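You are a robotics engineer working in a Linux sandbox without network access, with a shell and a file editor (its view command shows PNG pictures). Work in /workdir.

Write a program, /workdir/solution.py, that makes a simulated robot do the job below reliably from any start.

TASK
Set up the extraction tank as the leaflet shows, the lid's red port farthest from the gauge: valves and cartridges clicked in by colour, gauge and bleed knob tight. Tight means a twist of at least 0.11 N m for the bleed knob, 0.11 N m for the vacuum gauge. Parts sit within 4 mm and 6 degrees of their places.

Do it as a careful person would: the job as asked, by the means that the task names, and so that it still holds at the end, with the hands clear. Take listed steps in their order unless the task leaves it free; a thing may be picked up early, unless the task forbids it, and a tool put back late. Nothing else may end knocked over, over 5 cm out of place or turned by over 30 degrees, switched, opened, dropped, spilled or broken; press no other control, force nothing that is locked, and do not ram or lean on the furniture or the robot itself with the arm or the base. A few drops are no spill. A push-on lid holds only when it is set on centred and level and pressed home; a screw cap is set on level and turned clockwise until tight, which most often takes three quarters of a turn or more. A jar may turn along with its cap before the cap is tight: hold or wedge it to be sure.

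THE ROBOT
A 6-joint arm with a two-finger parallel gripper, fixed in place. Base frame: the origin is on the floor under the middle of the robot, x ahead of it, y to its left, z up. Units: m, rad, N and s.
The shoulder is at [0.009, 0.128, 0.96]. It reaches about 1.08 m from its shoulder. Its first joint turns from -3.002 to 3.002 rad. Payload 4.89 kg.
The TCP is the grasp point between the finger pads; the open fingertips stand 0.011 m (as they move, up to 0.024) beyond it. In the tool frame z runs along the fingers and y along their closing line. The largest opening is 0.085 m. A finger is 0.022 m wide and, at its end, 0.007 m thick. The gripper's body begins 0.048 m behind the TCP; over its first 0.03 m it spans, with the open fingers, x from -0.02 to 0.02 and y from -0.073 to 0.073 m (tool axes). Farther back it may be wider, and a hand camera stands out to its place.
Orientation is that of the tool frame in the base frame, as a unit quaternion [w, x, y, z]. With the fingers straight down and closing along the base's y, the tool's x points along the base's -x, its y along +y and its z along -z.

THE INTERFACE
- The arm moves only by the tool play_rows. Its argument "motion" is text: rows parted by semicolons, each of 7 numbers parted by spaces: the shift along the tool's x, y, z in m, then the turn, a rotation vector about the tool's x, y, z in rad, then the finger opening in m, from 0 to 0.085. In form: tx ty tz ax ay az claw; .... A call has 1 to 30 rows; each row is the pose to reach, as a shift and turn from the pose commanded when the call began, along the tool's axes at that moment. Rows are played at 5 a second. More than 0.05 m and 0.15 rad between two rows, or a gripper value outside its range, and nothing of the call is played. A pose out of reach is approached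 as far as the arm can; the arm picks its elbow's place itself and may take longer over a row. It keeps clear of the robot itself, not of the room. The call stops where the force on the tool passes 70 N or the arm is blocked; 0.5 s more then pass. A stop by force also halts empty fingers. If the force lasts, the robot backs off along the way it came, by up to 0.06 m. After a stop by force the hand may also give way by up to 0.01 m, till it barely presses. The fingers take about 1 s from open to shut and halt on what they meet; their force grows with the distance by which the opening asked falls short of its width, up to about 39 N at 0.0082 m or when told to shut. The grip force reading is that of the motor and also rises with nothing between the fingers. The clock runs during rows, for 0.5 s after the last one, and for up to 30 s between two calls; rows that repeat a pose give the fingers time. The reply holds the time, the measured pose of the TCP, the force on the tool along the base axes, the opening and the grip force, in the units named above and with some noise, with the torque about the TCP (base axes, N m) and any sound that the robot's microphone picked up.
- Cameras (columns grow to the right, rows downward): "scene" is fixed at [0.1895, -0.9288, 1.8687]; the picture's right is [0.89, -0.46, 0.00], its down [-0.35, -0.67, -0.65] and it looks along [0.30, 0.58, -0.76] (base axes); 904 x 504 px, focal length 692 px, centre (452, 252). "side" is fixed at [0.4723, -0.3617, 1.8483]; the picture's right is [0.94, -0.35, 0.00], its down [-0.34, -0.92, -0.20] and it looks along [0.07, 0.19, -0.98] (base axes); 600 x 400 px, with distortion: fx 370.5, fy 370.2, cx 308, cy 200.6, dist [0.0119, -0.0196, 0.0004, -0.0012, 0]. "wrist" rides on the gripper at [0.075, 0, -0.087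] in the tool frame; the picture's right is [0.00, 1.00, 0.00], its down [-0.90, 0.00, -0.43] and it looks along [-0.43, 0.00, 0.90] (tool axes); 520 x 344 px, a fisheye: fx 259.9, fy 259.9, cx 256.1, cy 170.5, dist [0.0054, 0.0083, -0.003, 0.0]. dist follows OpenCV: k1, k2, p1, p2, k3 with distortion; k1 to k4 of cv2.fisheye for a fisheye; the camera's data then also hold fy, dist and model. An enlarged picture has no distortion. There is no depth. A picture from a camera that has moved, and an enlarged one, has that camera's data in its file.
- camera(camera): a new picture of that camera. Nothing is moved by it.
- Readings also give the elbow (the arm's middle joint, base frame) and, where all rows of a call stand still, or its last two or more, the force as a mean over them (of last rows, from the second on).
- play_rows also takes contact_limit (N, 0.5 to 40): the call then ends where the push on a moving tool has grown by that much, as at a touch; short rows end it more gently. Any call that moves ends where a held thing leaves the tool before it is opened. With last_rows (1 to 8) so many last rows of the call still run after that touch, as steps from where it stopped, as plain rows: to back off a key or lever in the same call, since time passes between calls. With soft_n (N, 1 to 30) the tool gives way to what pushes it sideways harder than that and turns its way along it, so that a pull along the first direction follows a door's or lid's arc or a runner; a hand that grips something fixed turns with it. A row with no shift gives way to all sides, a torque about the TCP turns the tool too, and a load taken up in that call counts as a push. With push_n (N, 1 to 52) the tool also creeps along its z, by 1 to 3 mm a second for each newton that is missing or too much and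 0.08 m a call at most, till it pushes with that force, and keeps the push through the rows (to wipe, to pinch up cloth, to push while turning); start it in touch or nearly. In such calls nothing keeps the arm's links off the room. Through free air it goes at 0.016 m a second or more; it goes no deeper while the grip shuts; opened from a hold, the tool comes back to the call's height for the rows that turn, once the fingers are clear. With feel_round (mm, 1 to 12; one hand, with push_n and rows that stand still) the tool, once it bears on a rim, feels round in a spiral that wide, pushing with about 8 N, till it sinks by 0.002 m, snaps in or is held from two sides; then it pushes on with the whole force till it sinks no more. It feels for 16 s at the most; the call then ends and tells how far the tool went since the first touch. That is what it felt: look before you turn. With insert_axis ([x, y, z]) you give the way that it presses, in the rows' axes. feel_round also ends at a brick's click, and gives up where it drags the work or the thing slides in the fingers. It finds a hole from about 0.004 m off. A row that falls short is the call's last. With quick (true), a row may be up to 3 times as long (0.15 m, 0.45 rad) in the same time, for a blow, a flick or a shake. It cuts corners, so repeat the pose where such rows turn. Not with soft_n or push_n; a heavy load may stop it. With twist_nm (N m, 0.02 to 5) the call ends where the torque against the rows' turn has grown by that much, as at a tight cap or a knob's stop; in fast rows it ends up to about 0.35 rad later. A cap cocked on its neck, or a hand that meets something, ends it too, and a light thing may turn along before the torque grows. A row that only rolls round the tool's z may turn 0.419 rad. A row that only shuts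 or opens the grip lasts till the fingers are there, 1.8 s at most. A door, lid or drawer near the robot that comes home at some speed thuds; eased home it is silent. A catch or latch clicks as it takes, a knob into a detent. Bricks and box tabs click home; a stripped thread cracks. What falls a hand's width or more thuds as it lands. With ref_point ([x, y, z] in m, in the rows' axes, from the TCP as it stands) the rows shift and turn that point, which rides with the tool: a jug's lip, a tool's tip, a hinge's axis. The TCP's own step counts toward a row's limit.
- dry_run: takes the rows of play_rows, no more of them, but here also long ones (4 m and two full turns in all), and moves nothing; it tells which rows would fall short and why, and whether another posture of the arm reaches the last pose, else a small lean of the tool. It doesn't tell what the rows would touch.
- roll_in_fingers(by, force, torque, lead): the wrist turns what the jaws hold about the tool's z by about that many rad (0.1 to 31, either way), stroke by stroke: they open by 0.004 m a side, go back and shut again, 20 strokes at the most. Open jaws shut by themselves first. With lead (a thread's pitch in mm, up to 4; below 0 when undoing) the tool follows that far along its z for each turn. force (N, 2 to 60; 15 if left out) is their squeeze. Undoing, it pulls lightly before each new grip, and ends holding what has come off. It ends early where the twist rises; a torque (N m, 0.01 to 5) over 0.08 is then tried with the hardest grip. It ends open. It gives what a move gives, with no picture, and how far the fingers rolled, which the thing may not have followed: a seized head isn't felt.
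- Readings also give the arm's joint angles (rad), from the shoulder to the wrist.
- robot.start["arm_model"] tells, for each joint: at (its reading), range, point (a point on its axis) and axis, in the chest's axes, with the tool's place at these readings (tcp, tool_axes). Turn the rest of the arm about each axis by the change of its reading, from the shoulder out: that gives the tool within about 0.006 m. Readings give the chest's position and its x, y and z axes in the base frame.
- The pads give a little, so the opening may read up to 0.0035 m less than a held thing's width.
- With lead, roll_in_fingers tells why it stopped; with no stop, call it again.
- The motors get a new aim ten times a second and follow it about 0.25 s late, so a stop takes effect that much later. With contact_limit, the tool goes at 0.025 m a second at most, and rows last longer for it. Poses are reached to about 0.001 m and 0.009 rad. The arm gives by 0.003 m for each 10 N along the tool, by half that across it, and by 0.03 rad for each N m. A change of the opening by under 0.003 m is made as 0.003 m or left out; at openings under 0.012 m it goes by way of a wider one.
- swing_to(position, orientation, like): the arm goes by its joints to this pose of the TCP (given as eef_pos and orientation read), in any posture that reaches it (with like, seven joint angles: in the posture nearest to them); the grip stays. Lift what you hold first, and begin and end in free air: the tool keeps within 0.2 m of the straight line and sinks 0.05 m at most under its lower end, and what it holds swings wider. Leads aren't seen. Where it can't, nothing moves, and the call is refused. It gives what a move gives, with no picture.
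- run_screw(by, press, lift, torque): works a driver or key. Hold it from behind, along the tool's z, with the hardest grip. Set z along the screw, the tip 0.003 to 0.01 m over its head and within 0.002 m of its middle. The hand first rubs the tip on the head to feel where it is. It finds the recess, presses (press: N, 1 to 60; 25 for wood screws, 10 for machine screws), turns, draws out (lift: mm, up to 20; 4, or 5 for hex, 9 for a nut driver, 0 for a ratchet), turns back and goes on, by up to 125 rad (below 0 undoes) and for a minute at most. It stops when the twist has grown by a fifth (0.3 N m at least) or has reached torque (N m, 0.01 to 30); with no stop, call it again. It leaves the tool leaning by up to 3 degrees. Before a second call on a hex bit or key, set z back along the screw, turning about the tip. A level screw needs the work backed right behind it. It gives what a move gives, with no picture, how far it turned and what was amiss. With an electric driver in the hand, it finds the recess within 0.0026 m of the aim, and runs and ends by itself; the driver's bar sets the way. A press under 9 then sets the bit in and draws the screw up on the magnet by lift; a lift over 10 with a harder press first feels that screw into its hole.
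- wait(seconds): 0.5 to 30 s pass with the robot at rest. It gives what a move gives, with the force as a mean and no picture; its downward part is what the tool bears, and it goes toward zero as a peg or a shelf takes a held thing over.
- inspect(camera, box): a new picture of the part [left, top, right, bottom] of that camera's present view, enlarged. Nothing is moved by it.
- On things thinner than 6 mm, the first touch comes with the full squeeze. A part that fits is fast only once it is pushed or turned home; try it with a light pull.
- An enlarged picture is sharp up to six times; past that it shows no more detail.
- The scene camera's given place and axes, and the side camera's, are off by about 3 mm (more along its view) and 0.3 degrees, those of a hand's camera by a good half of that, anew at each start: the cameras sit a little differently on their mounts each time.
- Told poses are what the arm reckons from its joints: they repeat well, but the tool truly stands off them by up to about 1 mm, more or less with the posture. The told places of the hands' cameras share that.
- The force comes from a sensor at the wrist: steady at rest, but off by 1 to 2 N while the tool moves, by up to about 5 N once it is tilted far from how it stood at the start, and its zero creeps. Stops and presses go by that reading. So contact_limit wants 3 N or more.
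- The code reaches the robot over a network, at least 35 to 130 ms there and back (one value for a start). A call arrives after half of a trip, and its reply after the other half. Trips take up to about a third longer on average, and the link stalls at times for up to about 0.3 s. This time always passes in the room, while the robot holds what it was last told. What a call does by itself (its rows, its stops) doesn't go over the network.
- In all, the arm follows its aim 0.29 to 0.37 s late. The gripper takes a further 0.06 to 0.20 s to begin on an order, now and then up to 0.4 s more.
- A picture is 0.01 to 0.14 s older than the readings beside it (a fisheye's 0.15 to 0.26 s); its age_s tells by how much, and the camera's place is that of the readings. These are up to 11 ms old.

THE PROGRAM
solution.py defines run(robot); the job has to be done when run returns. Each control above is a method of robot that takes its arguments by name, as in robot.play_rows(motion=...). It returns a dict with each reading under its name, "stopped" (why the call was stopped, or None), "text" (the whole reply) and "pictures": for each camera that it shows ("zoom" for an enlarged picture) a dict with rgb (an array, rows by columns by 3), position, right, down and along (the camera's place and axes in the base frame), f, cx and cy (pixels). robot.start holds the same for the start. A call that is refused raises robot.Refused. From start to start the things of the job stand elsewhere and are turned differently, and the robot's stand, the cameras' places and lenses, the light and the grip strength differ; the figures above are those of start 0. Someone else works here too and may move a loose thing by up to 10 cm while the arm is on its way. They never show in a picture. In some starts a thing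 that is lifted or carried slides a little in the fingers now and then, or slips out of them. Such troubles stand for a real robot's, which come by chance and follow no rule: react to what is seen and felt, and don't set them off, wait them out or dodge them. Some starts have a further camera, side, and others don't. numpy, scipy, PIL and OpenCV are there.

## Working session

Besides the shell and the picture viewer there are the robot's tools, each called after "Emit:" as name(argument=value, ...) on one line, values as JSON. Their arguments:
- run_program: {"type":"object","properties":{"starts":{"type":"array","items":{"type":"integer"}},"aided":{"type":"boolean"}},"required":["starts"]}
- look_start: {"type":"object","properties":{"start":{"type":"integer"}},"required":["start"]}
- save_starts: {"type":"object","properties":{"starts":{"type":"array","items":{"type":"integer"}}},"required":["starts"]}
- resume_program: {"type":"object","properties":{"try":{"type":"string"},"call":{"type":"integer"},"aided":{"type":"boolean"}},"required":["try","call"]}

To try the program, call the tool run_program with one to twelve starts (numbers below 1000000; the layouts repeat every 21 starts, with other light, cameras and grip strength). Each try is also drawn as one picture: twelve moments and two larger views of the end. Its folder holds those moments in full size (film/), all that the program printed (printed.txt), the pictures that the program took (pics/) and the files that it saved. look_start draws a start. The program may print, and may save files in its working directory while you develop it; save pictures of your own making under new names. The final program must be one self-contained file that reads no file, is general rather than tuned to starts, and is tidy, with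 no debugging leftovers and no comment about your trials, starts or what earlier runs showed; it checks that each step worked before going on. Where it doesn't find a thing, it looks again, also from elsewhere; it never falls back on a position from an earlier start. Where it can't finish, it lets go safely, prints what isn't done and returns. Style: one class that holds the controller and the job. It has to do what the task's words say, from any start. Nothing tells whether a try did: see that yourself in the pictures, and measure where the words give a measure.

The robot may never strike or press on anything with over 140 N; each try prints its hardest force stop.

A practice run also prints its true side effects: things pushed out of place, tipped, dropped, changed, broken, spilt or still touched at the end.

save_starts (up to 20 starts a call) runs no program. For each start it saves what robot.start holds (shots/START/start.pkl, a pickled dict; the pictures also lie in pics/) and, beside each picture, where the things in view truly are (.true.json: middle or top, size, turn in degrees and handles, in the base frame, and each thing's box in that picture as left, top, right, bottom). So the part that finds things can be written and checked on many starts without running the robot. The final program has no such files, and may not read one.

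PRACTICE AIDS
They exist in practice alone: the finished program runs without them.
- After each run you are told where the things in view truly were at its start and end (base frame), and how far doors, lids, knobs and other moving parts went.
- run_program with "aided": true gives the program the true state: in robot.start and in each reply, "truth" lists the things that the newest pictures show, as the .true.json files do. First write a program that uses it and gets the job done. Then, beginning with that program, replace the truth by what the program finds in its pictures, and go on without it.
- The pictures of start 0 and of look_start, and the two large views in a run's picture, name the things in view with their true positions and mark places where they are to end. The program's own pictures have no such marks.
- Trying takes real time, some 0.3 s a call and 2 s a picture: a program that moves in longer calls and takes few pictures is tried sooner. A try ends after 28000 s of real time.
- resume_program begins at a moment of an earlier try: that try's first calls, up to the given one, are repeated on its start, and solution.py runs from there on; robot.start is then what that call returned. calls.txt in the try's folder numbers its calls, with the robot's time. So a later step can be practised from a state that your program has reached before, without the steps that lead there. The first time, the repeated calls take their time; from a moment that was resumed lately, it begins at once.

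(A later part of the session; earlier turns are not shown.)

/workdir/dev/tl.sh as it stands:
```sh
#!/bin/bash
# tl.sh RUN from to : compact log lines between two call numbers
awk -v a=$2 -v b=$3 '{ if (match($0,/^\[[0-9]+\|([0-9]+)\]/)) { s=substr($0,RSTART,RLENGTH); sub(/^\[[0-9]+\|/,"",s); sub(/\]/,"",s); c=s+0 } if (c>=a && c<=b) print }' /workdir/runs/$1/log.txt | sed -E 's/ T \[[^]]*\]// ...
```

View /workdir/runs/028_start17/film.png

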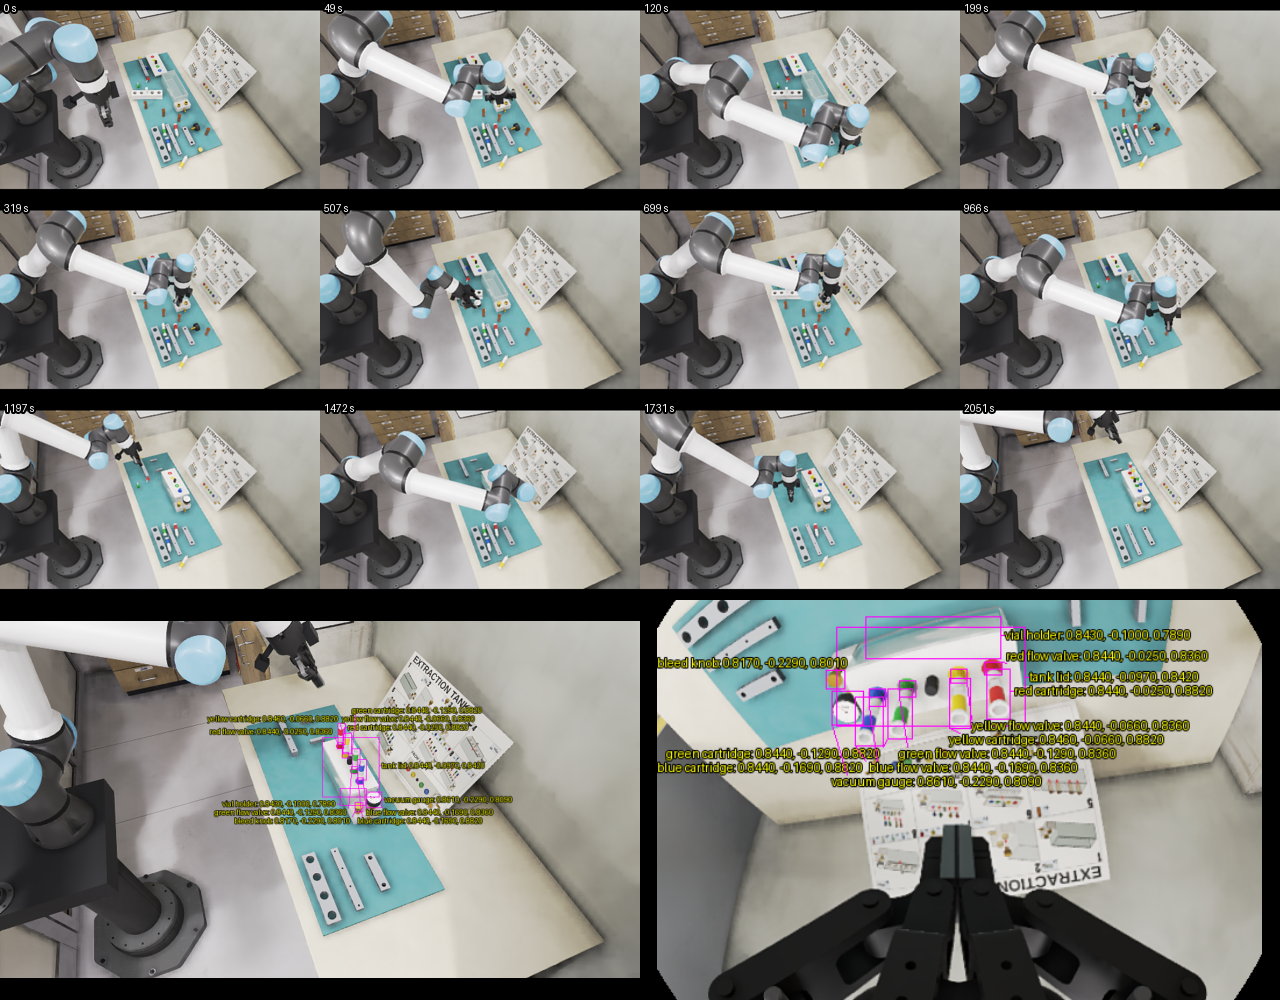

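```bash
cd /workdir && dev/tl.sh 028_start11 255 350 'mouth|checkpoint' | head -30; echo; dev/tl.sh 028_start35 455 620 'mouth|checkpoint' | head -50; echo; dev/tl.sh 028_start7 805 935 'mouth|checkpoint|bear' | head -30
```

```text
[638|262] follow tank at [842.2 26. 805.7] tilt 0.0 q 0.98 moved [0.1 -0.4 0.] [-0. -0. -0.2] (8)
[650|271] examine vial holder at [652.9 375.8 781.1] tilt 0.0 q 0.92 | err [-0.1 -1.2 0.1] tilt 0 (9)
[650|271] plan angle=0 firm=5.0 foot=29.0 rise=0.0 merit=11.4 open=34.0 vial holder tcp [730.4 278.9 935.7] w 49.2 F [0.9 -0.6 0.2] 
[656|274] late vial holder at [652.9 375.8 781.1] tilt 0.0 q 0.93 moved [-0. -0. -0.] [0. 0. 0.] | err [-0.1 -1.2 0.1] tilt 0 (10)
[665|280] closed vial holder tcp [653.1 376.3 822.9] w 16.1 F [0.5 -0.8 0.8] 
[672|284] in hand vial holder at [842.1 45.7 874.5] tilt 1.5 q 0.31 moved [1.2 -0.7 -0.1] [-1.3 0.7 0.4] | err [0.1 -1.3 4.5] tilt 0 (11)
[678|290] lowered 77.1 vial holder tcp [840.7 48.7 907.3] w 16.1 F [0.7 -0.9 0.2] touch
[678|290] TROUBLE the vial holder did not go into its place tcp [840.7 48.7 907.3] w 16.1 F [0.7 -0.9 0.2] touch
[688|295] in hand vial holder at [681.3 83.9 798.1] tilt 1.0 q 0.06 moved [0.3 -0.2 0.9] [0.5 -0.1 1.1] | err [10.3 -1.1 4.1] tilt 20 (12)
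[693|300] lowered -1.2 vial holder tcp [679.4 84.7 820.9] w 16.1 F [1.2 -0.2 0.6] touch
[706|310] follow tank at [842.1 25.8 805.7] tilt 0.0 q 0.98 moved [-0.1 -0.2 0.] [0. 0. 0.1] (13)
[717|319] examine vial holder at [677. 85.5 780.6] tilt 0.0 q 0.91 | err [-0. -0.5 -0.4] tilt 0 (14)
[717|319] plan angle=0 firm=5.0 foot=29.0 rise=0.0 merit=11.5 open=34.0 vial holder tcp [707.7 -37. 935.] w 25.5 F [0.6 -0.6 -0.4] 
[724|322] late vial holder at [677. 85.5 780.6] tilt 0.0 q 0.89 moved [-0. 0. 0.] [0. 0. 0.] | err [-0. -0.5 -0.4] tilt 0 (15)
[732|328] closed vial holder tcp [676.8 84.6 822.5] w 16.1 F [0.8 -0.8 -0.1] 
[738|332] in hand vial holder at [843. 47.8 876.3] tilt 0.3 q 0.87 moved [0.2 -0.2 0.7] [0.3 0.3 -0.1] | err [-0. -1.2 0.3] tilt 0 (16)
[749|337] lowered 0.8 vial holder tcp [842.3 47.6 830.3] w 16.1 F [0.1 -0.3 0.8] touch
[759|346] follow tank at [842.2 26.1 805.7] tilt 0.0 q 0.97 moved [0.1 0.2 0.] [-0. -0. -0.1] (17)
[759|346] confirm vial holder at [842.8 46.9 788.8] tilt 0.0 q 0.95 moved [0.4 -1.2 0.6] [-0. -0. -0.1] | err [-0.2 -1.1 -0.2] tilt 0 (18)

[941|455] examine lid at [1059.9 -198.4 768.3] tilt 0.0 q 0.91 | err [-0.1 -1.4 0.3] tilt 0 (38)
[941|455] restage upright=True angle=0.5235987755982988 lid tcp [982.2 -297.9 924.5] w 29.6 F [1.1 -0.2 1.2] 
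[948|458] late lid at [1059.9 -198.4 768.3] tilt 0.0 q 0.83 moved [0. -0. 0.] [0. 0. 0.] | err [-0.1 -1.4 0.3] tilt 0 (39)
[956|464] closed lid tcp [1051.8 -191.4 793.6] w 15.6 F [0.7 -0.3 1.9] 
[965|468] in hand lid at [714.2 -258.1 785.5] tilt 0.6 q 0.90 moved [-0.1 -1.4 0.5] [0.1 -0.4 -0.] | err [-0.8 -1.1 -0.5] tilt 0 (40)
[971|473] lowered -1.5 lid tcp [707.5 -251.3 792.9] w 15.6 F [1.2 -0.5 0.8] touch
[985|485] examine lid at [716.3 -257.3 767.6] tilt 0.0 q 0.89 | err [0.3 -1.3 -0.4] tilt 0 (41)
[985|485] plan angle=0 firm=5.0 foot=1.0 rise=0.0 merit=11.5 open=33.6 lid tcp [682.1 -378.1 923.7] w 26.0 F [0.4 1.1 -1.1] 
[991|488] late lid at [716.3 -257.3 767.6] tilt 0.0 q 0.94 moved [-0. 0. 0.] [0. 0. 0.] | err [0.3 -1.3 -0.4] tilt 0 (42)
[1000|494] closed lid tcp [716.5 -257.4 791.3] w 15.6 F [0.8 0.7 0.4] 
[1006|498] in hand lid at [804.4 -388.2 863.6] tilt 0.2 q 0.91 moved [0.1 -1. -0.2] [0.2 -0.3 0.] | err [0.4 -1.2 -0.4] tilt 0 (43)
[1013|504] lowered 5.2 lid tcp [804.9 -386.5 870.2] w 15.6 F [1.3 1.2 -1.2] touch
 call 505 play_rows: the tool went since the first touch: [0.0052, 0.0015, -0.0055]
[1031|506] felt -0.7 lid tcp [808.7 -387.2 864.3] w 15.6 F [-2.1 1.9 3.2] touch
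[1042|515] follow lid at [808.2 -387.9 840.5] tilt 0.0 q 0.93 moved [-0.3 -0.1 0.] [0. 0.5 1.1] | err [0.2 -0.9 -1.5] tilt 0 (44)
[1042|515] confirm lid at [808.2 -387.9 842.] tilt 0.0 q 0.93 moved [3.4 2.3 0.8] [-0. -0.5 -0.6] | err [0.2 -0.9 0.] tilt 0 (45)
[1042|515] TROUBLE the lid does not sit in its place tcp [780.7 -459.5 957.3] w 26.0 F [0.7 0.9 -0.3] 
[1050|522] follow tank at [800.2 -404.7 807.6] tilt 0.5 q 0.64 moved [9.4 6.6 -0.] [-0. -0. -1.3] (46)
[1060|531] examine lid at [808.4 -387.7 841.9] tilt 0.0 q 0.94 | err [0.4 -0.7 -0.1] tilt 0 (47)
[1060|531] plan angle=0 firm=5.0 foot=1.0 rise=0.0 merit=11.5 open=33.6 lid tcp [754.5 -496.7 998.9] w 26.0 F [1.1 1.6 -0.] 
[1066|534] late lid at [808.4 -387.7 841.9] tilt 0.0 q 0.94 moved [0. -0. 0.] [0. 0. 0.] | err [0.4 -0.7 -0.1] tilt 0 (48)
[1074|540] closed lid tcp [808.3 -387.4 865.4] w 15.6 F [1.4 1.3 0.5] 
[1079|544] in hand lid at [815.8 -390.2 863.9] tilt 0.6 q 0.91 moved [0.5 -1.2 0.1] [0.3 -0. -0.] | err [-0.2 -1.2 -0.1] tilt 1 (49)
[1086|550] lowered 6.9 lid tcp [815.8 -387.8 871.5] w 15.6 F [0.5 0. 0.6] touch
 call 551 play_rows: the tool went since the first touch: [-0.0028, -0.0023, -0.003]
[1106|553] felt 4.1 lid tcp [813. -390.3 868.7] w 15.6 F [3.6 1.4 1.2] touch
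[1106|553] TROUBLE the lid did not go into its place tcp [813. -390.3 868.7] w 15.6 F [3.6 1.4 1.2] touch
[1115|558] in hand lid at [715.6 -256.3 785.3] tilt 3.8 q 0.91 moved [-0.1 0.1 1.1] [0.9 -4. 3.3] | err [-0.4 -1.3 -0.7] tilt 4 (50)
[1120|563] lowered -1.8 lid tcp [717.3 -256.6 790.] w 15.6 F [1.3 1. 2.] 
[1133|573] follow tank at [790.7 -401. 807.7] tilt 0.5 q 0.92 moved [-9.3 -4. -0.] [-0. -0. 1.1] (51)
[1144|582] examine lid at [716.1 -256.6 767.3] tilt 0.0 q 0.90 | err [0.1 -1.6 -0.7] tilt 0 (52)
[1144|582] plan angle=0 firm=5.0 foot=1.0 rise=0.0 merit=11.5 open=33.6 lid tcp [682.3 -376.8 922.8] w 26.0 F [1. 1.1 -0.1] 
[1150|585] late lid at [716.1 -256.6 767.3] tilt 0.0 q 0.81 moved [0. -0. -0.] [0. 0. 0.] | err [0.1 -1.6 -0.7] tilt 0 (53)
[1158|591] closed lid tcp [715.4 -257. 790.4] w 15.6 F [1.6 0.6 -0.2] 
[1165|595] in hand lid at [804.5 -386.6 864.1] tilt 0.6 q 0.91 moved [-0.2 -1.1 0.9] [0.2 -0.1 -0.1] | err [0.5 -1.6 0.1] tilt 1 (54)
[1168|597] lowered 1.2 lid tcp [806.9 -384.4 865.] w 15.6 F [1.5 1. -1.5] touch
[1178|606] follow lid at [805.9 -385.4 842.6] tilt 0.0 q 0.95 moved [-0.2 -0.3 -0.] [-0. -0.5 0.1] | err [-0.1 -1.4 0.6] tilt 0 (55)
[1178|606] confirm lid at [805.9 -385.4 842.2] tilt 0.0 q 0.95 moved [0.1 0.1 1.] [-0. 0.1 -0.1] | err [-0.1 -1.4 0.2] tilt 0 (56)
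[1191|615] examine blue valve at [921.9 -108.3 769.2] tilt 0.0 q 0.87 | err [0.9 -1.3 1.2] tilt 0 (57)
[1191|615] plan angle=0 firm=4.8 foot=23.0 rise=0.0 merit=11.3 open=34.7 blue valve tcp [918.1 -213.5 912.] w 26.0 F [1.1 1.4 0.2] 
[1197|618] late blue valve at [921.9 -108.3 769.2] tilt 0.0 q 0.87 moved [0. -0. -0.] [0. 0. 0.] | err [0.9 -1.3 1.2] tilt 0 (58)

[1502|810] follow lid at [843.8 152.9 840.] tilt 0.0 q 0.95 moved [1.1 0.2 0.] [0. -0. -0.3] | err [-0.2 0.9 -2.] tilt 0 (66)
[1515|819] examine blue valve at [695. 422.6 756.2] tilt 89.9 q 0.84 | err [0. 0.6 0.2] tilt 90 (67)
[1515|819] restage upright=False angle=None blue valve tcp [772.7 345.4 910.8] w 0.0 F [-0.5 0.5 -0.5] 
[1527|822] late blue valve at [695.1 422.4 756.3] tilt 89.9 q 0.95 moved [0.1 -0.1 -0.2] [-0. -0.2 0.] | err [0.1 0.4 0.3] tilt 90 (68)
[1533|826] closed blue valve tcp [697.6 422.6 774.2] w 37.2 F [-0.9 -0.5 0.2] 
 call 828 play_rows: stopped in row 22: the held thing left the tool; the commanded pose is now the measured one
[1541|828] TROUBLE the arm stopped in row 22: the held thing left the tool; the commanded pose is now the measured one tcp [694.7 150.9 788.2] w 18.9 F [0. 0.5 -0.4] in row 22: the held thin
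[1561|839] follow lid at [843.7 152.9 840.] tilt 0.0 q 0.94 moved [-0.1 -0. 0.] [-0. 0. 0.2] | err [-0.3 0.9 -2.] tilt 0 (69)
[1606|875] survey tcp [791.8 552.6 998.7] w 12.9 F [-0.1 -0. -0.8] 
[1633|884] examine blue valve at [696.8 152.4 756.3] tilt 89.2 q 0.83 | err [-0.2 0.4 0.3] tilt 90 (70)
[1633|884] plan angle=-53 firm=5.0 foot=13.6 rise=7.9 merit=7.8 open=34.7 blue valve tcp [739.1 51.7 911.3] w 12.9 F [-1. 0.3 -0.9] 
[1644|887] late blue valve at [697. 152.6 756.2] tilt 89.3 q 0.89 moved [0.1 -0.2 0.1] [-0.1 0. 0.] | err [-0. 0.6 0.2] tilt 90 (71)
[1653|893] closed blue valve tcp [691.2 170.6 775.5] w 16.5 F [-0.4 2. -0.7] 
[1662|897] in hand blue valve at [844.4 81.2 871.3] tilt 0.7 q 0.61 moved [-0.5 0.1 -0.7] [-0. -1. 0.] | err [-0.6 0.2 -0.7] tilt 0 (72)
[1669|903] lowered 18.3 blue valve tcp [826.8 71.1 874.] w 16.5 F [0.2 1.4 1.4] touch
[1689|921] stuck 6.0 blue valve tcp [826.6 70.6 861.6] w 16.5 F [-1.2 -0.9 6.3] 
[1707|929] press touch 5.3 blue valve tcp [844.6 81. 883.3] w 0.0 F [-0.3 0.9 -0.3] touch
[1709|930] press 2 4.1 blue valve tcp [843.8 81. 882.1] w 0.0 F [0.1 1.6 10.] 
 call 931 play_rows: heard: snap
[1711|931] press 5 -1.0 blue valve tcp [843.9 81.1 877.] w 0.0 F [1.4 2.4 7.9] heard: snap
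```

```bash
cd /workdir && wc -l src/*.py solution.py && cat dev/build.py && cat dev/notes.py && ls tries 2>/dev/null | tail -15; ls
```

```text
   265 src/a_head.py
   462 src/b_vision.py
   109 src/bb_grips.py
   249 src/c_control.py
   167 src/d_job.py
   232 src/e_hand.py
   305 src/f_steps.py
  1882 solution.py
  3671 total
"""build.py [extra.py ...] [resume=runs/X/cpNNNN.state] [stop=name]"""
import sys,glob,base64
s=''.join(open(f).read() for f in sorted(glob.glob('/workdir/src/*.py')))
opts=dict(a.split('=',1) for a in sys.argv[1:] if '=' in a)
extras=[a for a in sys.argv[1:] if '=' not in a]
if extras:
    s+='\n\nRESUME = %r\nSTOP = %r\n'%(base64.b64encode(open(opts['resume'],'rb').read()).decode() if 'resume' in opts else None, opts.get('stop'))
for extra in extras: s+='\n\n'+open(extra).read()
open('/workdir/solution.py','w').write(s)
compile(s,'solution.py','exec')
import json, os, pickle, base64, zlib
_count = [0]
_calls = [0]
def _tname(n):
    if n.startswith('vial ') and n != 'vial holder': return 'collecting vial'
    return {'lid': 'tank lid'}.get(n, n.replace(' valve', ' flow valve'))
_STD = ('clock', 'eef_pos', 'orientation', 'ft_force', 'mean force', 'torque', 'width', 'grip_force', 'joint', 'elbow', 'chest', 'stopped in', 'stops so far')
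def _note(self, what, thing=None, pose=None, quality=None, views=(), before=None):
    out = f"[{self.reply.get('clock', 0):.0f}|{_calls[0]}] {what} {thing.name if thing else ''}"
    if pose is not None:
        c = apply(pose, thing.model.middle)
        out += f' at {(c * 1e3).round(1)} tilt {np.degrees(lean(pose)):.1f} q {quality:.2f}'
        if before is not None:
            d = inverse(before) @ pose
            out += f' moved {((apply(d, thing.model.middle) - thing.model.middle) * 1e3).round(1)} {np.degrees(rotation_vector(d)).round(1)}'
        T = [t for t in (getattr(self, 'truth', None) or []) if t['name'] == _tname(thing.name)]
        if T:
            t = min(T, key=lambda t: np.linalg.norm(c - t['centre']))
            out += f" | err {((c - t['centre']) * 1e3).round(1)} tilt {t.get('tilt')}"
    elif not views:
        r = self.reply
        out += f" tcp {(self.tool[:3, 3] * 1e3).round(1)} w {self.width * 1e3:.1f} F {self.force.round(1)} T {r['torque']} {(r['stopped'] or '')[8:60]} "
        out += ' / '.join(l for l in r['text'].split('\n') if not l.startswith(_STD))[:300]
    if views:
        ims = []
        for v in views:
            im = v.rgb.copy()
            if pose is not None:
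                e = visible_edges(thing.model, apply(inverse(pose), v.camera[:3, 3]), 5 * v.pixel)
                for p in project(v, apply(pose, e[:, :3])):
                    cv2.circle(im, tuple(int(x) for x in np.round(p)), 1, (255, 0, 255), -1)
            ims.append(cv2.resize(im, (520, 520)))
        _count[0] += 1
        name = f"n{_count[0]:03d}_{what.split()[0]}_{thing.name.replace(' ', '') if thing else ''}"
        cv2.imwrite(name + '.jpg', np.hstack(ims)[..., ::-1])
        if KEEP_VIEWS:
            pickle.dump(dict(pose=pose, before=before, name=thing and thing.name, gains=self.gains, mat=self.mat, tank=self.tank.pose, truth=getattr(self, 'truth', None),
                             things={n: (t.pose, t.placed) for n, t in self.things.items()},
                             views=[dict(jpg=cv2.imencode('.jpg', v.rgb, [1, 97])[1], told=v.camera, f=v.f, centre=v.centre, pixel=v.pixel, clear=zlib.compress(v.clear.tobytes()), tool=v.tool, unclaimed=zlib.compress(v.unclaimed.tobytes())) for v in views]), open(name + '.pkl', 'wb'))
        out += f' ({_count[0]})'
    LOG.write(out + '\n'); LOG.flush()
KEEP_VIEWS = True
LOG = open('log.txt', 'w')
def log(*a):
    LOG.write(' '.join(str(x) for x in a) + '\n'); LOG.flush()
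TankSetup.note = _note
class _Spy:
    def __init__(self, robot, job): self.__dict__.update(_r=robot, _j=job)
    def __getattr__(self, name):
        f = getattr(self._r, name)
        if not callable(f) or name == 'Refused': return f
        def call(**k):
            r = f(**k)
            _calls[0] += 1
            if r.get('truth'): self._j.truth = r['truth']
            extra = [l for l in r['text'].split('\n') if 'sound' in l or 'heard' in l or 'left the tool' in l or 'short' in l or 'blocked' in l or 'passed' in l or 'feel_round' in k and ('went' in l or 'stopped in' in l)]
            if extra: log(f'    call {_calls[0]} {name}:', ' / '.join(extra)[:250])
            return r
        return call
def _save(self, tag):
    state = {k: v for k, v in self.__dict__.items() if k not in ('robot', 'things', 'tank', 'lid', 'holder', 'reply', 'lens', 'truth', 'held')}
    state['lens'] = {k: (v if k != 'rgb' else np.zeros(v.shape[:2] + (0,))) for k, v in self.lens.items()}
    state['_things'] = {n: {k: v for k, v in vars(t).items() if k != 'model'} for n, t in self.things.items()}
    state['_calls'] = _calls[0]
    pickle.dump(state, open(f'cp{_calls[0]:04d}.state', 'wb'))
    log(f'== checkpoint {_calls[0]} {tag}')
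_init = TankSetup.__init__
def _new_init(self, robot):
    global RESUME
    if not robot.start.get('clock'): RESUME = None
    if RESUME:
        TankSetup.learn_arm = lambda self: None
    _init(self, robot); self.robot = _Spy(robot, self)
    if RESUME:
        state = pickle.loads(base64.b64decode(RESUME))
        for n, d in state.pop('_things').items(): vars(self.things[n]).update(d)
        _calls[0] = state.pop('_calls')
        self.__dict__.update(state)
TankSetup.__init__ = _new_init
_attempt = TankSetup.do_step
def _new_attempt(self, thing):
    _save(self, f'before {thing.name}')
    if STOP and thing.name.startswith(STOP): raise SystemExit
    if thing.troubles >= MAX_TROUBLES: raise SystemExit
    return _attempt(self, thing)
TankSetup.do_step = _new_attempt
MAX_TROUBLES = 5
dev
pics
runs
shots
solution.py
src
start0
```

```bash
cd /workdir && cat src/f_steps.py | sed -n 1,620p
```

```text
    # ------------------------------------------------------------ checking the tank

    def seat_of(self, thing):
        """The pose in which a thing is to end."""
        kind, first_word = thing.model.kind, thing.name.split()[0]
        if kind in ('knob', 'gauge'):
            return self.tank.pose @ frame(np.array(TANK_PORTS[thing.name]) * MM - 0.01 * Z)
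        if kind in ('holder', 'lid'):
            return self.tank.pose @ frame((0.03 if kind == 'holder' else 0.09) * Z)
        if kind == 'vial':
            return self.holder.pose @ frame((0, VIAL_HOLES[thing.name] * MM, -0.02))
        return self.lid.pose @ frame((0, LID_PORTS[first_word] * MM, -0.02 if kind == 'valve' else 0.007))

    def look_down(self, radius=0.085, distance=0.22):
        """Pictures of both halves of the tank from above."""
        halves = [apply(self.tank.pose, (0, y, 0.085)) for y in (-0.07, 0.07)]
        halves.sort(key=lambda point: np.linalg.norm(point - self.tool[:3, 3]))
        return [self.view_from(point, radius, distance) for point in halves]

    def mask(self, views, kinds):
        """Copies of the views, without the things of these kinds that are in their places."""
        copies = [Record(**{**vars(view), 'inner': view.inner.copy(), 'unclaimed': view.clear.copy()}) for view in views]
        for view, thing in itertools.product(copies, self.things.values()):
            if thing.placed and thing.model.kind in kinds:
                blank(view, view.inner, thing.model, thing.pose)
                blank(view, view.unclaimed, thing.model, thing.pose)
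        return copies

    def follow_tank(self):
        """Measures the tank anew, with all that sits on it, as it may have slid; gives the views."""
        for radius, distance, reach in ((0.085, 0.22, 0.025), (0.2, 0.36, 0.11), (0.085, 0.22, 0.025)):
            views = self.look_down(radius, distance)
            base = self.lid if self.lid.placed else self.tank
            if base is self.lid:
                pose, quality = settle(LID, base.pose, self.mask(views, ('valve', 'cartridge')))
                if quality > 0.4 and (lean(pose) > 0.025 or pose[2, 3] - self.tank.pose[2, 3] > 0.094):
                    self.note('LID OFF', self.lid, pose, quality, views, base.pose)
                pose = frame(np.r_[pose[:2, 3], base.pose[2, 3]], heading(pose) * Z)
            else:
                pose, quality = fit_rim(base.pose, self.mask(views, ('knob', 'gauge')), reach)
            self.note('follow', Record(name=base.name, model=LID if base is self.lid else RIM), pose, quality, views, base.pose)
            if quality > 0.4:
                shift = pose @ inverse(base.pose)
                for thing in self.things.values():
                    if thing.placed:
                        thing.pose = shift @ thing.pose
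                if reach < 0.1:
                    return views
        raise Trouble('the tank is no longer where it was')

    def sits(self, thing, pose, slack=0.0):
        """Whether a pose is a thing's place, or that up to some slack above it."""
        local = inverse(self.seat_of(thing)) @ pose
        is_turned = thing is self.lid and abs(heading(local)) > 0.1
        return (np.linalg.norm(local[:2, 3]) < 4 * MM and -4 * MM < local[2, 3] < 4 * MM + slack
                and lean(pose) < (0.03 if thing.model.flat else 0.08 + 6 * slack) and not is_turned)

    def is_seen_seated(self, thing, views):
        """Whether the views show a thing in its place; if so, its pose is brought up to date."""
        model, seat = thing.model, self.seat_of(thing)
        above = {'holder': ('vial',), 'lid': ('valve', 'cartridge')}.get(model.kind, ())
        views = [view for view in self.mask(views, above) if share_in_view(view, model, seat) > 0.3]
        if model.flat:
            pose, quality = settle(model, seat @ frame(turn=np.pi * Z * (thing.pose[:3, 0] @ seat[:3, 0] < 0)), views)
        else:
            pose = fit_edges(model, seat, views, [0.001, 0.001, 0.001, 0.02, 0.02, 1e-4], (1.5, 1, 0.6))
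            quality = match(model, pose, views)
        self.note('confirm', thing, pose, quality, views, seat)
        if quality < model.least or not self.sits(thing, pose):
            return False
        thing.pose = pose if model.flat else seat
        return True

    # ------------------------------------------------------------ the steps of the leaflet

    def screwing_hand(self, thing):
        """How far the fingers may turn to either side at a port, and the tool's pose by that angle
        and by the height that the thread has yet to go."""
        is_gauge = thing.model.kind == 'gauge'
        grip = frame((0.032 if is_gauge else 0.015) * Z, np.pi * Y) @ frame(-fingertip(2 * thing.model.grip[0]) * Z)
        middle = min((self.seat_of(thing) @ frame(turn=side * np.pi / 2 * Z) @ grip for side in (1, -1)),
                     key=lambda tool: abs(self.posture(tool).roll))
        return 0.42 if is_gauge else 0.7, lambda angle, height: raised(middle, max(height, 0)) @ frame(turn=angle * Z)

    def start_thread(self, thing):
        """Sets the knob or the gauge on its port and turns it until the thread holds it."""
        seat = self.seat_of(thing)
        swing, tool_at = self.screwing_hand(thing)
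        lowest_foot = 0.03 if thing.model.kind == 'gauge' else 0.012
        plan = self.fetch(thing, [seat], lambda grip: 0.0 if grip.angle == 0 and grip.foot > lowest_foot else None)
        height = self.lower(frame(seat[:3, 3], heading(tool_at(-swing, 0) @ plan.in_hand) * Z), 0.01)
        for _ in range(3):
            if not 0.001 < height < 0.014:
                break
            start = self.aim
            self.play([start @ frame(share * 2 * swing * THREAD_LEAD * Z, share * 2 * swing * Z)
                       for share in np.linspace(0, 1, 12)], twist_nm=0.1)
            self.play([raised(self.aim, 0.0025)] * 6)
            pull = plan.idle_force[2] - self.force[2]
            self.play([raised(self.aim, -0.0025)] * 3)
            self.note(f'pull {pull:.1f}', thing)
            if pull > 2.5:
                thing.placed = True
                self.let_go(plan.grip.width + 0.007)
                thing.pose = raised(seat, height - 2 * swing * THREAD_LEAD)
                return
            self.glide(raised(start, 0.002))
            self.feel_round(2)
            self.ease_off()
            self.glide(raised(self.tool, 0.001))
            self.creep(raised(self.tool, -0.012))
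            height = self.height_over(seat)
        raise Trouble(f'the thread of the {thing.name} did not take')

    def tighten(self, thing):
        """Screws the knob or the gauge down, stroke by stroke, until the wrist feels it tight."""
        swing, tool_at = self.screwing_hand(thing)
        wide = 2 * thing.model.grip[0] + 0.007
        height = thing.pose[2, 3] - self.seat_of(thing)[2, 3]
        angles = np.linspace(-swing, swing, int(2 * swing / 0.135) + 2)
        self.opening = wide
        self.travel(tool_at(swing, height + 0.02))
        self.home_in(tool_at(swing, height + 0.02))
        if self.descend(tool_at(swing, height)) > 4.5 * MM:
            raise Trouble(f'the fingers met something at the {thing.name}')
        angle, idle, twists = swing, [], []
        for _ in range(80):
            back = [tool_at(step, height) for step in (angle, *angles[angles <= angle][::-1], -swing, -swing)]
            self.play(back, [wide] * (len(back) - 2) + [0.0] * 2)
            if abs(self.width + 0.007 - wide) > 0.004:
                raise Trouble(f'the fingers did not find the {thing.name} on its port')
            idle.append(self.reply['torque'][2])
            angle = swing
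            if not self.play([tool_at(step, height - (step + swing) * THREAD_LEAD) for step in angles], twist_nm=0.07):
                angle = heading(inverse(tool_at(0, 0)) @ self.tool)
                twists = twists[-1:]
                while angle < swing + 0.05 and not self.is_tight(twists):
                    angle += 0.02
                    self.play([tool_at(angle, height - (angle + swing) * THREAD_LEAD)] * 2)
                    twists.append(self.reply['torque'][2] - np.mean(idle[-10:]))
                self.note(f'twists {np.round(twists, 2)} h {height * 1e3:.1f} n {len(idle)}', thing)
            height -= (angle + swing) * THREAD_LEAD
            if self.is_tight(twists) or height < -0.005:
                break
        self.set_opening(wide)
        self.glide(raised(self.tool, 0.03), step=0.01)
        thing.pose = raised(self.seat_of(thing), max(height, 0))
        if not self.is_tight(twists) or height > 0.003:
            raise Trouble(f'the {thing.name} did not come tight')
        self.follow_tank()

    @staticmethod
    def is_tight(twists):
        return len(twists) > 0 and (twists[-1] > 2 * TIGHT or len(twists) > 2 and np.mean(twists[-3:]) > 1.35 * TIGHT)

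    def set_in(self, thing):
        """Lowers the holder, a vial or the lid into its place."""
        seat, kind = self.seat_of(thing), thing.model.kind
        goals = [seat, seat @ frame(turn=np.pi * Z)] if kind == 'holder' else [seat]
        plan = self.fetch(thing, goals, lambda grip: 0.0 if abs(grip.angle) < 0.3 else None)
        depth = {'holder': 0.072, 'vial': 0.02, 'lid': 0.008}[kind]
        margin = min(0.45 * depth, 0.007)
        if margin < self.lower(plan.goal, depth) < depth + 4 * MM:
            self.feel_round(4)
            self.descend(self.tool_for(raised(plan.goal, -0.003)))
            self.note('felt %.1f' % (1e3 * self.height_over(plan.goal)), self.held.thing)
        if self.height_over(plan.goal) > margin:
            raise Trouble(f'the {thing.name} did not go into its place')
        self.let_go(plan.give.opening)
        thing.placed = True

    def look_over(self, thing):
        """Makes sure by sight that the holder, a vial or the lid sits in its place."""
        views = self.follow_tank()
        if thing.model.kind == 'vial':
            self.is_seen_seated(self.holder, views)
        if not self.is_seen_seated(thing, views):
            thing.placed = False
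            raise Trouble(f'the {thing.name} does not sit in its place')

    def plug_in(self, thing):
        """Sticks a valve into its port of the lid, or a cartridge into its valve."""
        stem = thing.model.prisms[0].high

        def rise(grip):
            needed = max(stem + 0.0015 - grip.foot, 0.0)
            return needed if needed <= (0.01 if thing.model.kind == 'valve' else 0) else None

        plan = self.fetch(thing, [self.seat_of(thing)], rise)
        if self.lower(plan.goal, stem, plan.rise) > stem + 3 * MM:
            raise Trouble(f'the {thing.name} met something above its place')
        entered = 0.017 if thing.model.kind == 'valve' else 0.0082
        if self.bear_down((6, 9)) > entered:
            self.feel_round(4)
        self.bear_down((9, 12))
        if self.bear_down((15,), gives_way=False) > entered:
            raise Trouble(f'the {thing.name} did not go into its place')
        self.bear_down(range(19, 28 if plan.rise else 60, 4), gives_way=False)
        self.note('stuck %.1f' % (1e3 * self.height_over(plan.goal)), thing)
        self.let_go(plan.give.opening)
        thing.placed = True

    def pressing_hand(self, point):
        """The tool's pose, leaning no more than the arm's reach asks for, whose shut fingertips rest on a point."""
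        outward = self.posture(frame(point, np.pi * Y)).outward
        facing = frame(point, np.arctan2(outward[1], outward[0]) * Z)
        for tilt in np.arange(0, 0.7, 0.1):
            edge = np.array([0, 0.007 * (tilt > 0), fingertip(0.0)])
            tool = facing @ frame(turn=-tilt * Y) @ frame(turn=np.pi / 2 * Z) @ frame(turn=np.pi * Y) @ frame(-edge)
            if self.reachable(raised(tool, 0.04)):
                break
        return tool

    def press_home(self, thing):
        """Presses a valve or a cartridge with the shut fingertips, ever harder, until it clicks."""
        seat, stem = self.seat_of(thing), thing.model.prisms[0].high
        tool = self.pressing_hand(apply(seat, thing.model.corners[:, 2].max() * Z))
        self.travel(raised(tool, stem + 0.008))
        self.set_opening(0.0)
        self.home_in(raised(tool, stem + 0.008))
        self.descend(raised(tool, -0.004))
        thing.placed = -0.003 < self.tool[2, 3] - tool[2, 3] < stem
        self.note('press touch %.1f' % (1e3 * (self.tool[2, 3] - tool[2, 3])), thing)
        if not thing.placed:
            raise Trouble(f'the {thing.name} does not stand in its place')
        for depth in np.arange(0.002, 0.018, 0.003):
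            self.play(self.line(self.aim, raised(tool, -depth), 0.0015) + [raised(tool, -depth)] * 2, contact_limit=40)
            self.note('press %.0f %.1f' % (1e3 * depth, 1e3 * (self.tool[2, 3] - tool[2, 3])), thing)
            if self.has_clicked or self.force[2] > 48:
                break
        thing.placed = self.has_clicked or -0.004 < self.tool[2, 3] - tool[2, 3] < 0.001
        self.glide(raised(self.tool, 0.04), step=0.01)
        if not thing.placed:
            raise Trouble(f'the {thing.name} did not click in')
        thing.pose = seat
        self.follow_tank()

    def do_step(self, thing):
        """Puts a thing in its place, unless it is there already, and finishes that step."""
        kind, self.has_clicked = thing.model.kind, False
        place, finish = ((self.start_thread, self.tighten) if kind in ('knob', 'gauge') else
                         (self.plug_in, self.press_home) if kind in ('valve', 'cartridge') else
                         (self.set_in, self.look_over))
        if not thing.placed:
            self.locate(thing)
            slack = 0.0 if place == self.set_in else thing.model.prisms[0].high - 0.005
            thing.placed = self.sits(thing, thing.pose, slack)
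        if not thing.placed:
            place(thing)
        finish(thing)
        thing.done = True

    def undone(self):
        """The things still to do, in the leaflet's order. Among those of one kind, the ones that
        gave trouble come last, and the highest first, as they are most in the way of the others."""
        things = [thing for thing in self.things.values() if thing is not self.tank and not thing.done]
        return sorted(things, key=lambda thing: (ORDER.index(thing.model.kind), thing.troubles // 2,
                                                 0 if thing.pose is None else -self.top(thing)))

    def look_at_cartridges(self):
        """Takes up again any cartridge that is not seen in its place."""
        views = [self.view_from(apply(self.lid.pose, (0, y, 0.045)), 0.09, 0.28, tilt=0.75) for y in (-0.03, 0.03)]
        for thing in self.things.values():
            if thing.model.kind == 'cartridge' and thing.done and not self.is_seen_seated(thing, views):
                thing.placed = thing.done = False
                thing.troubles += 1

    def work(self):
        """Does the steps of the leaflet, going on from a clear state whenever one goes wrong."""
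        if self.mat is None:
            self.survey(self.find_tank())
        is_upset = False
        while undone := self.undone():
            if undone[0].troubles >= self.TRIES:
                raise Trouble(f'the {undone[0].name} could not be put in its place')
            try:
                if is_upset:
                    self.recover()
                    self.follow_tank()
                is_upset = False
                self.do_step(undone[0])
                if len(undone) == 1 or undone[0].model.kind == 'cartridge' and not self.has_clicked:
                    self.look_at_cartridges()
            except (Trouble, self.robot.Refused) as trouble:
                self.note(f'TROUBLE {trouble}')
                undone[0].troubles += 1
                is_upset = True

    def run(self):
        """Does the job, leaves the hand empty and clear, and tells how it went."""
        try:
            self.work()
        except (Trouble, self.robot.Refused) as trouble:
            print(f'Stopped: {trouble}.')
        if self.mat is not None:
            with contextlib.suppress(Trouble, self.robot.Refused):
                self.recover()
                self.glide(self.drawn_in(raised(self.tool, 0.05)))
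        names = ', '.join(thing.name for thing in self.undone())
        print(f'Not done: {names}.' if names else 'The tank is set up.')


def run(robot):
    TankSetup(robot).run()
```

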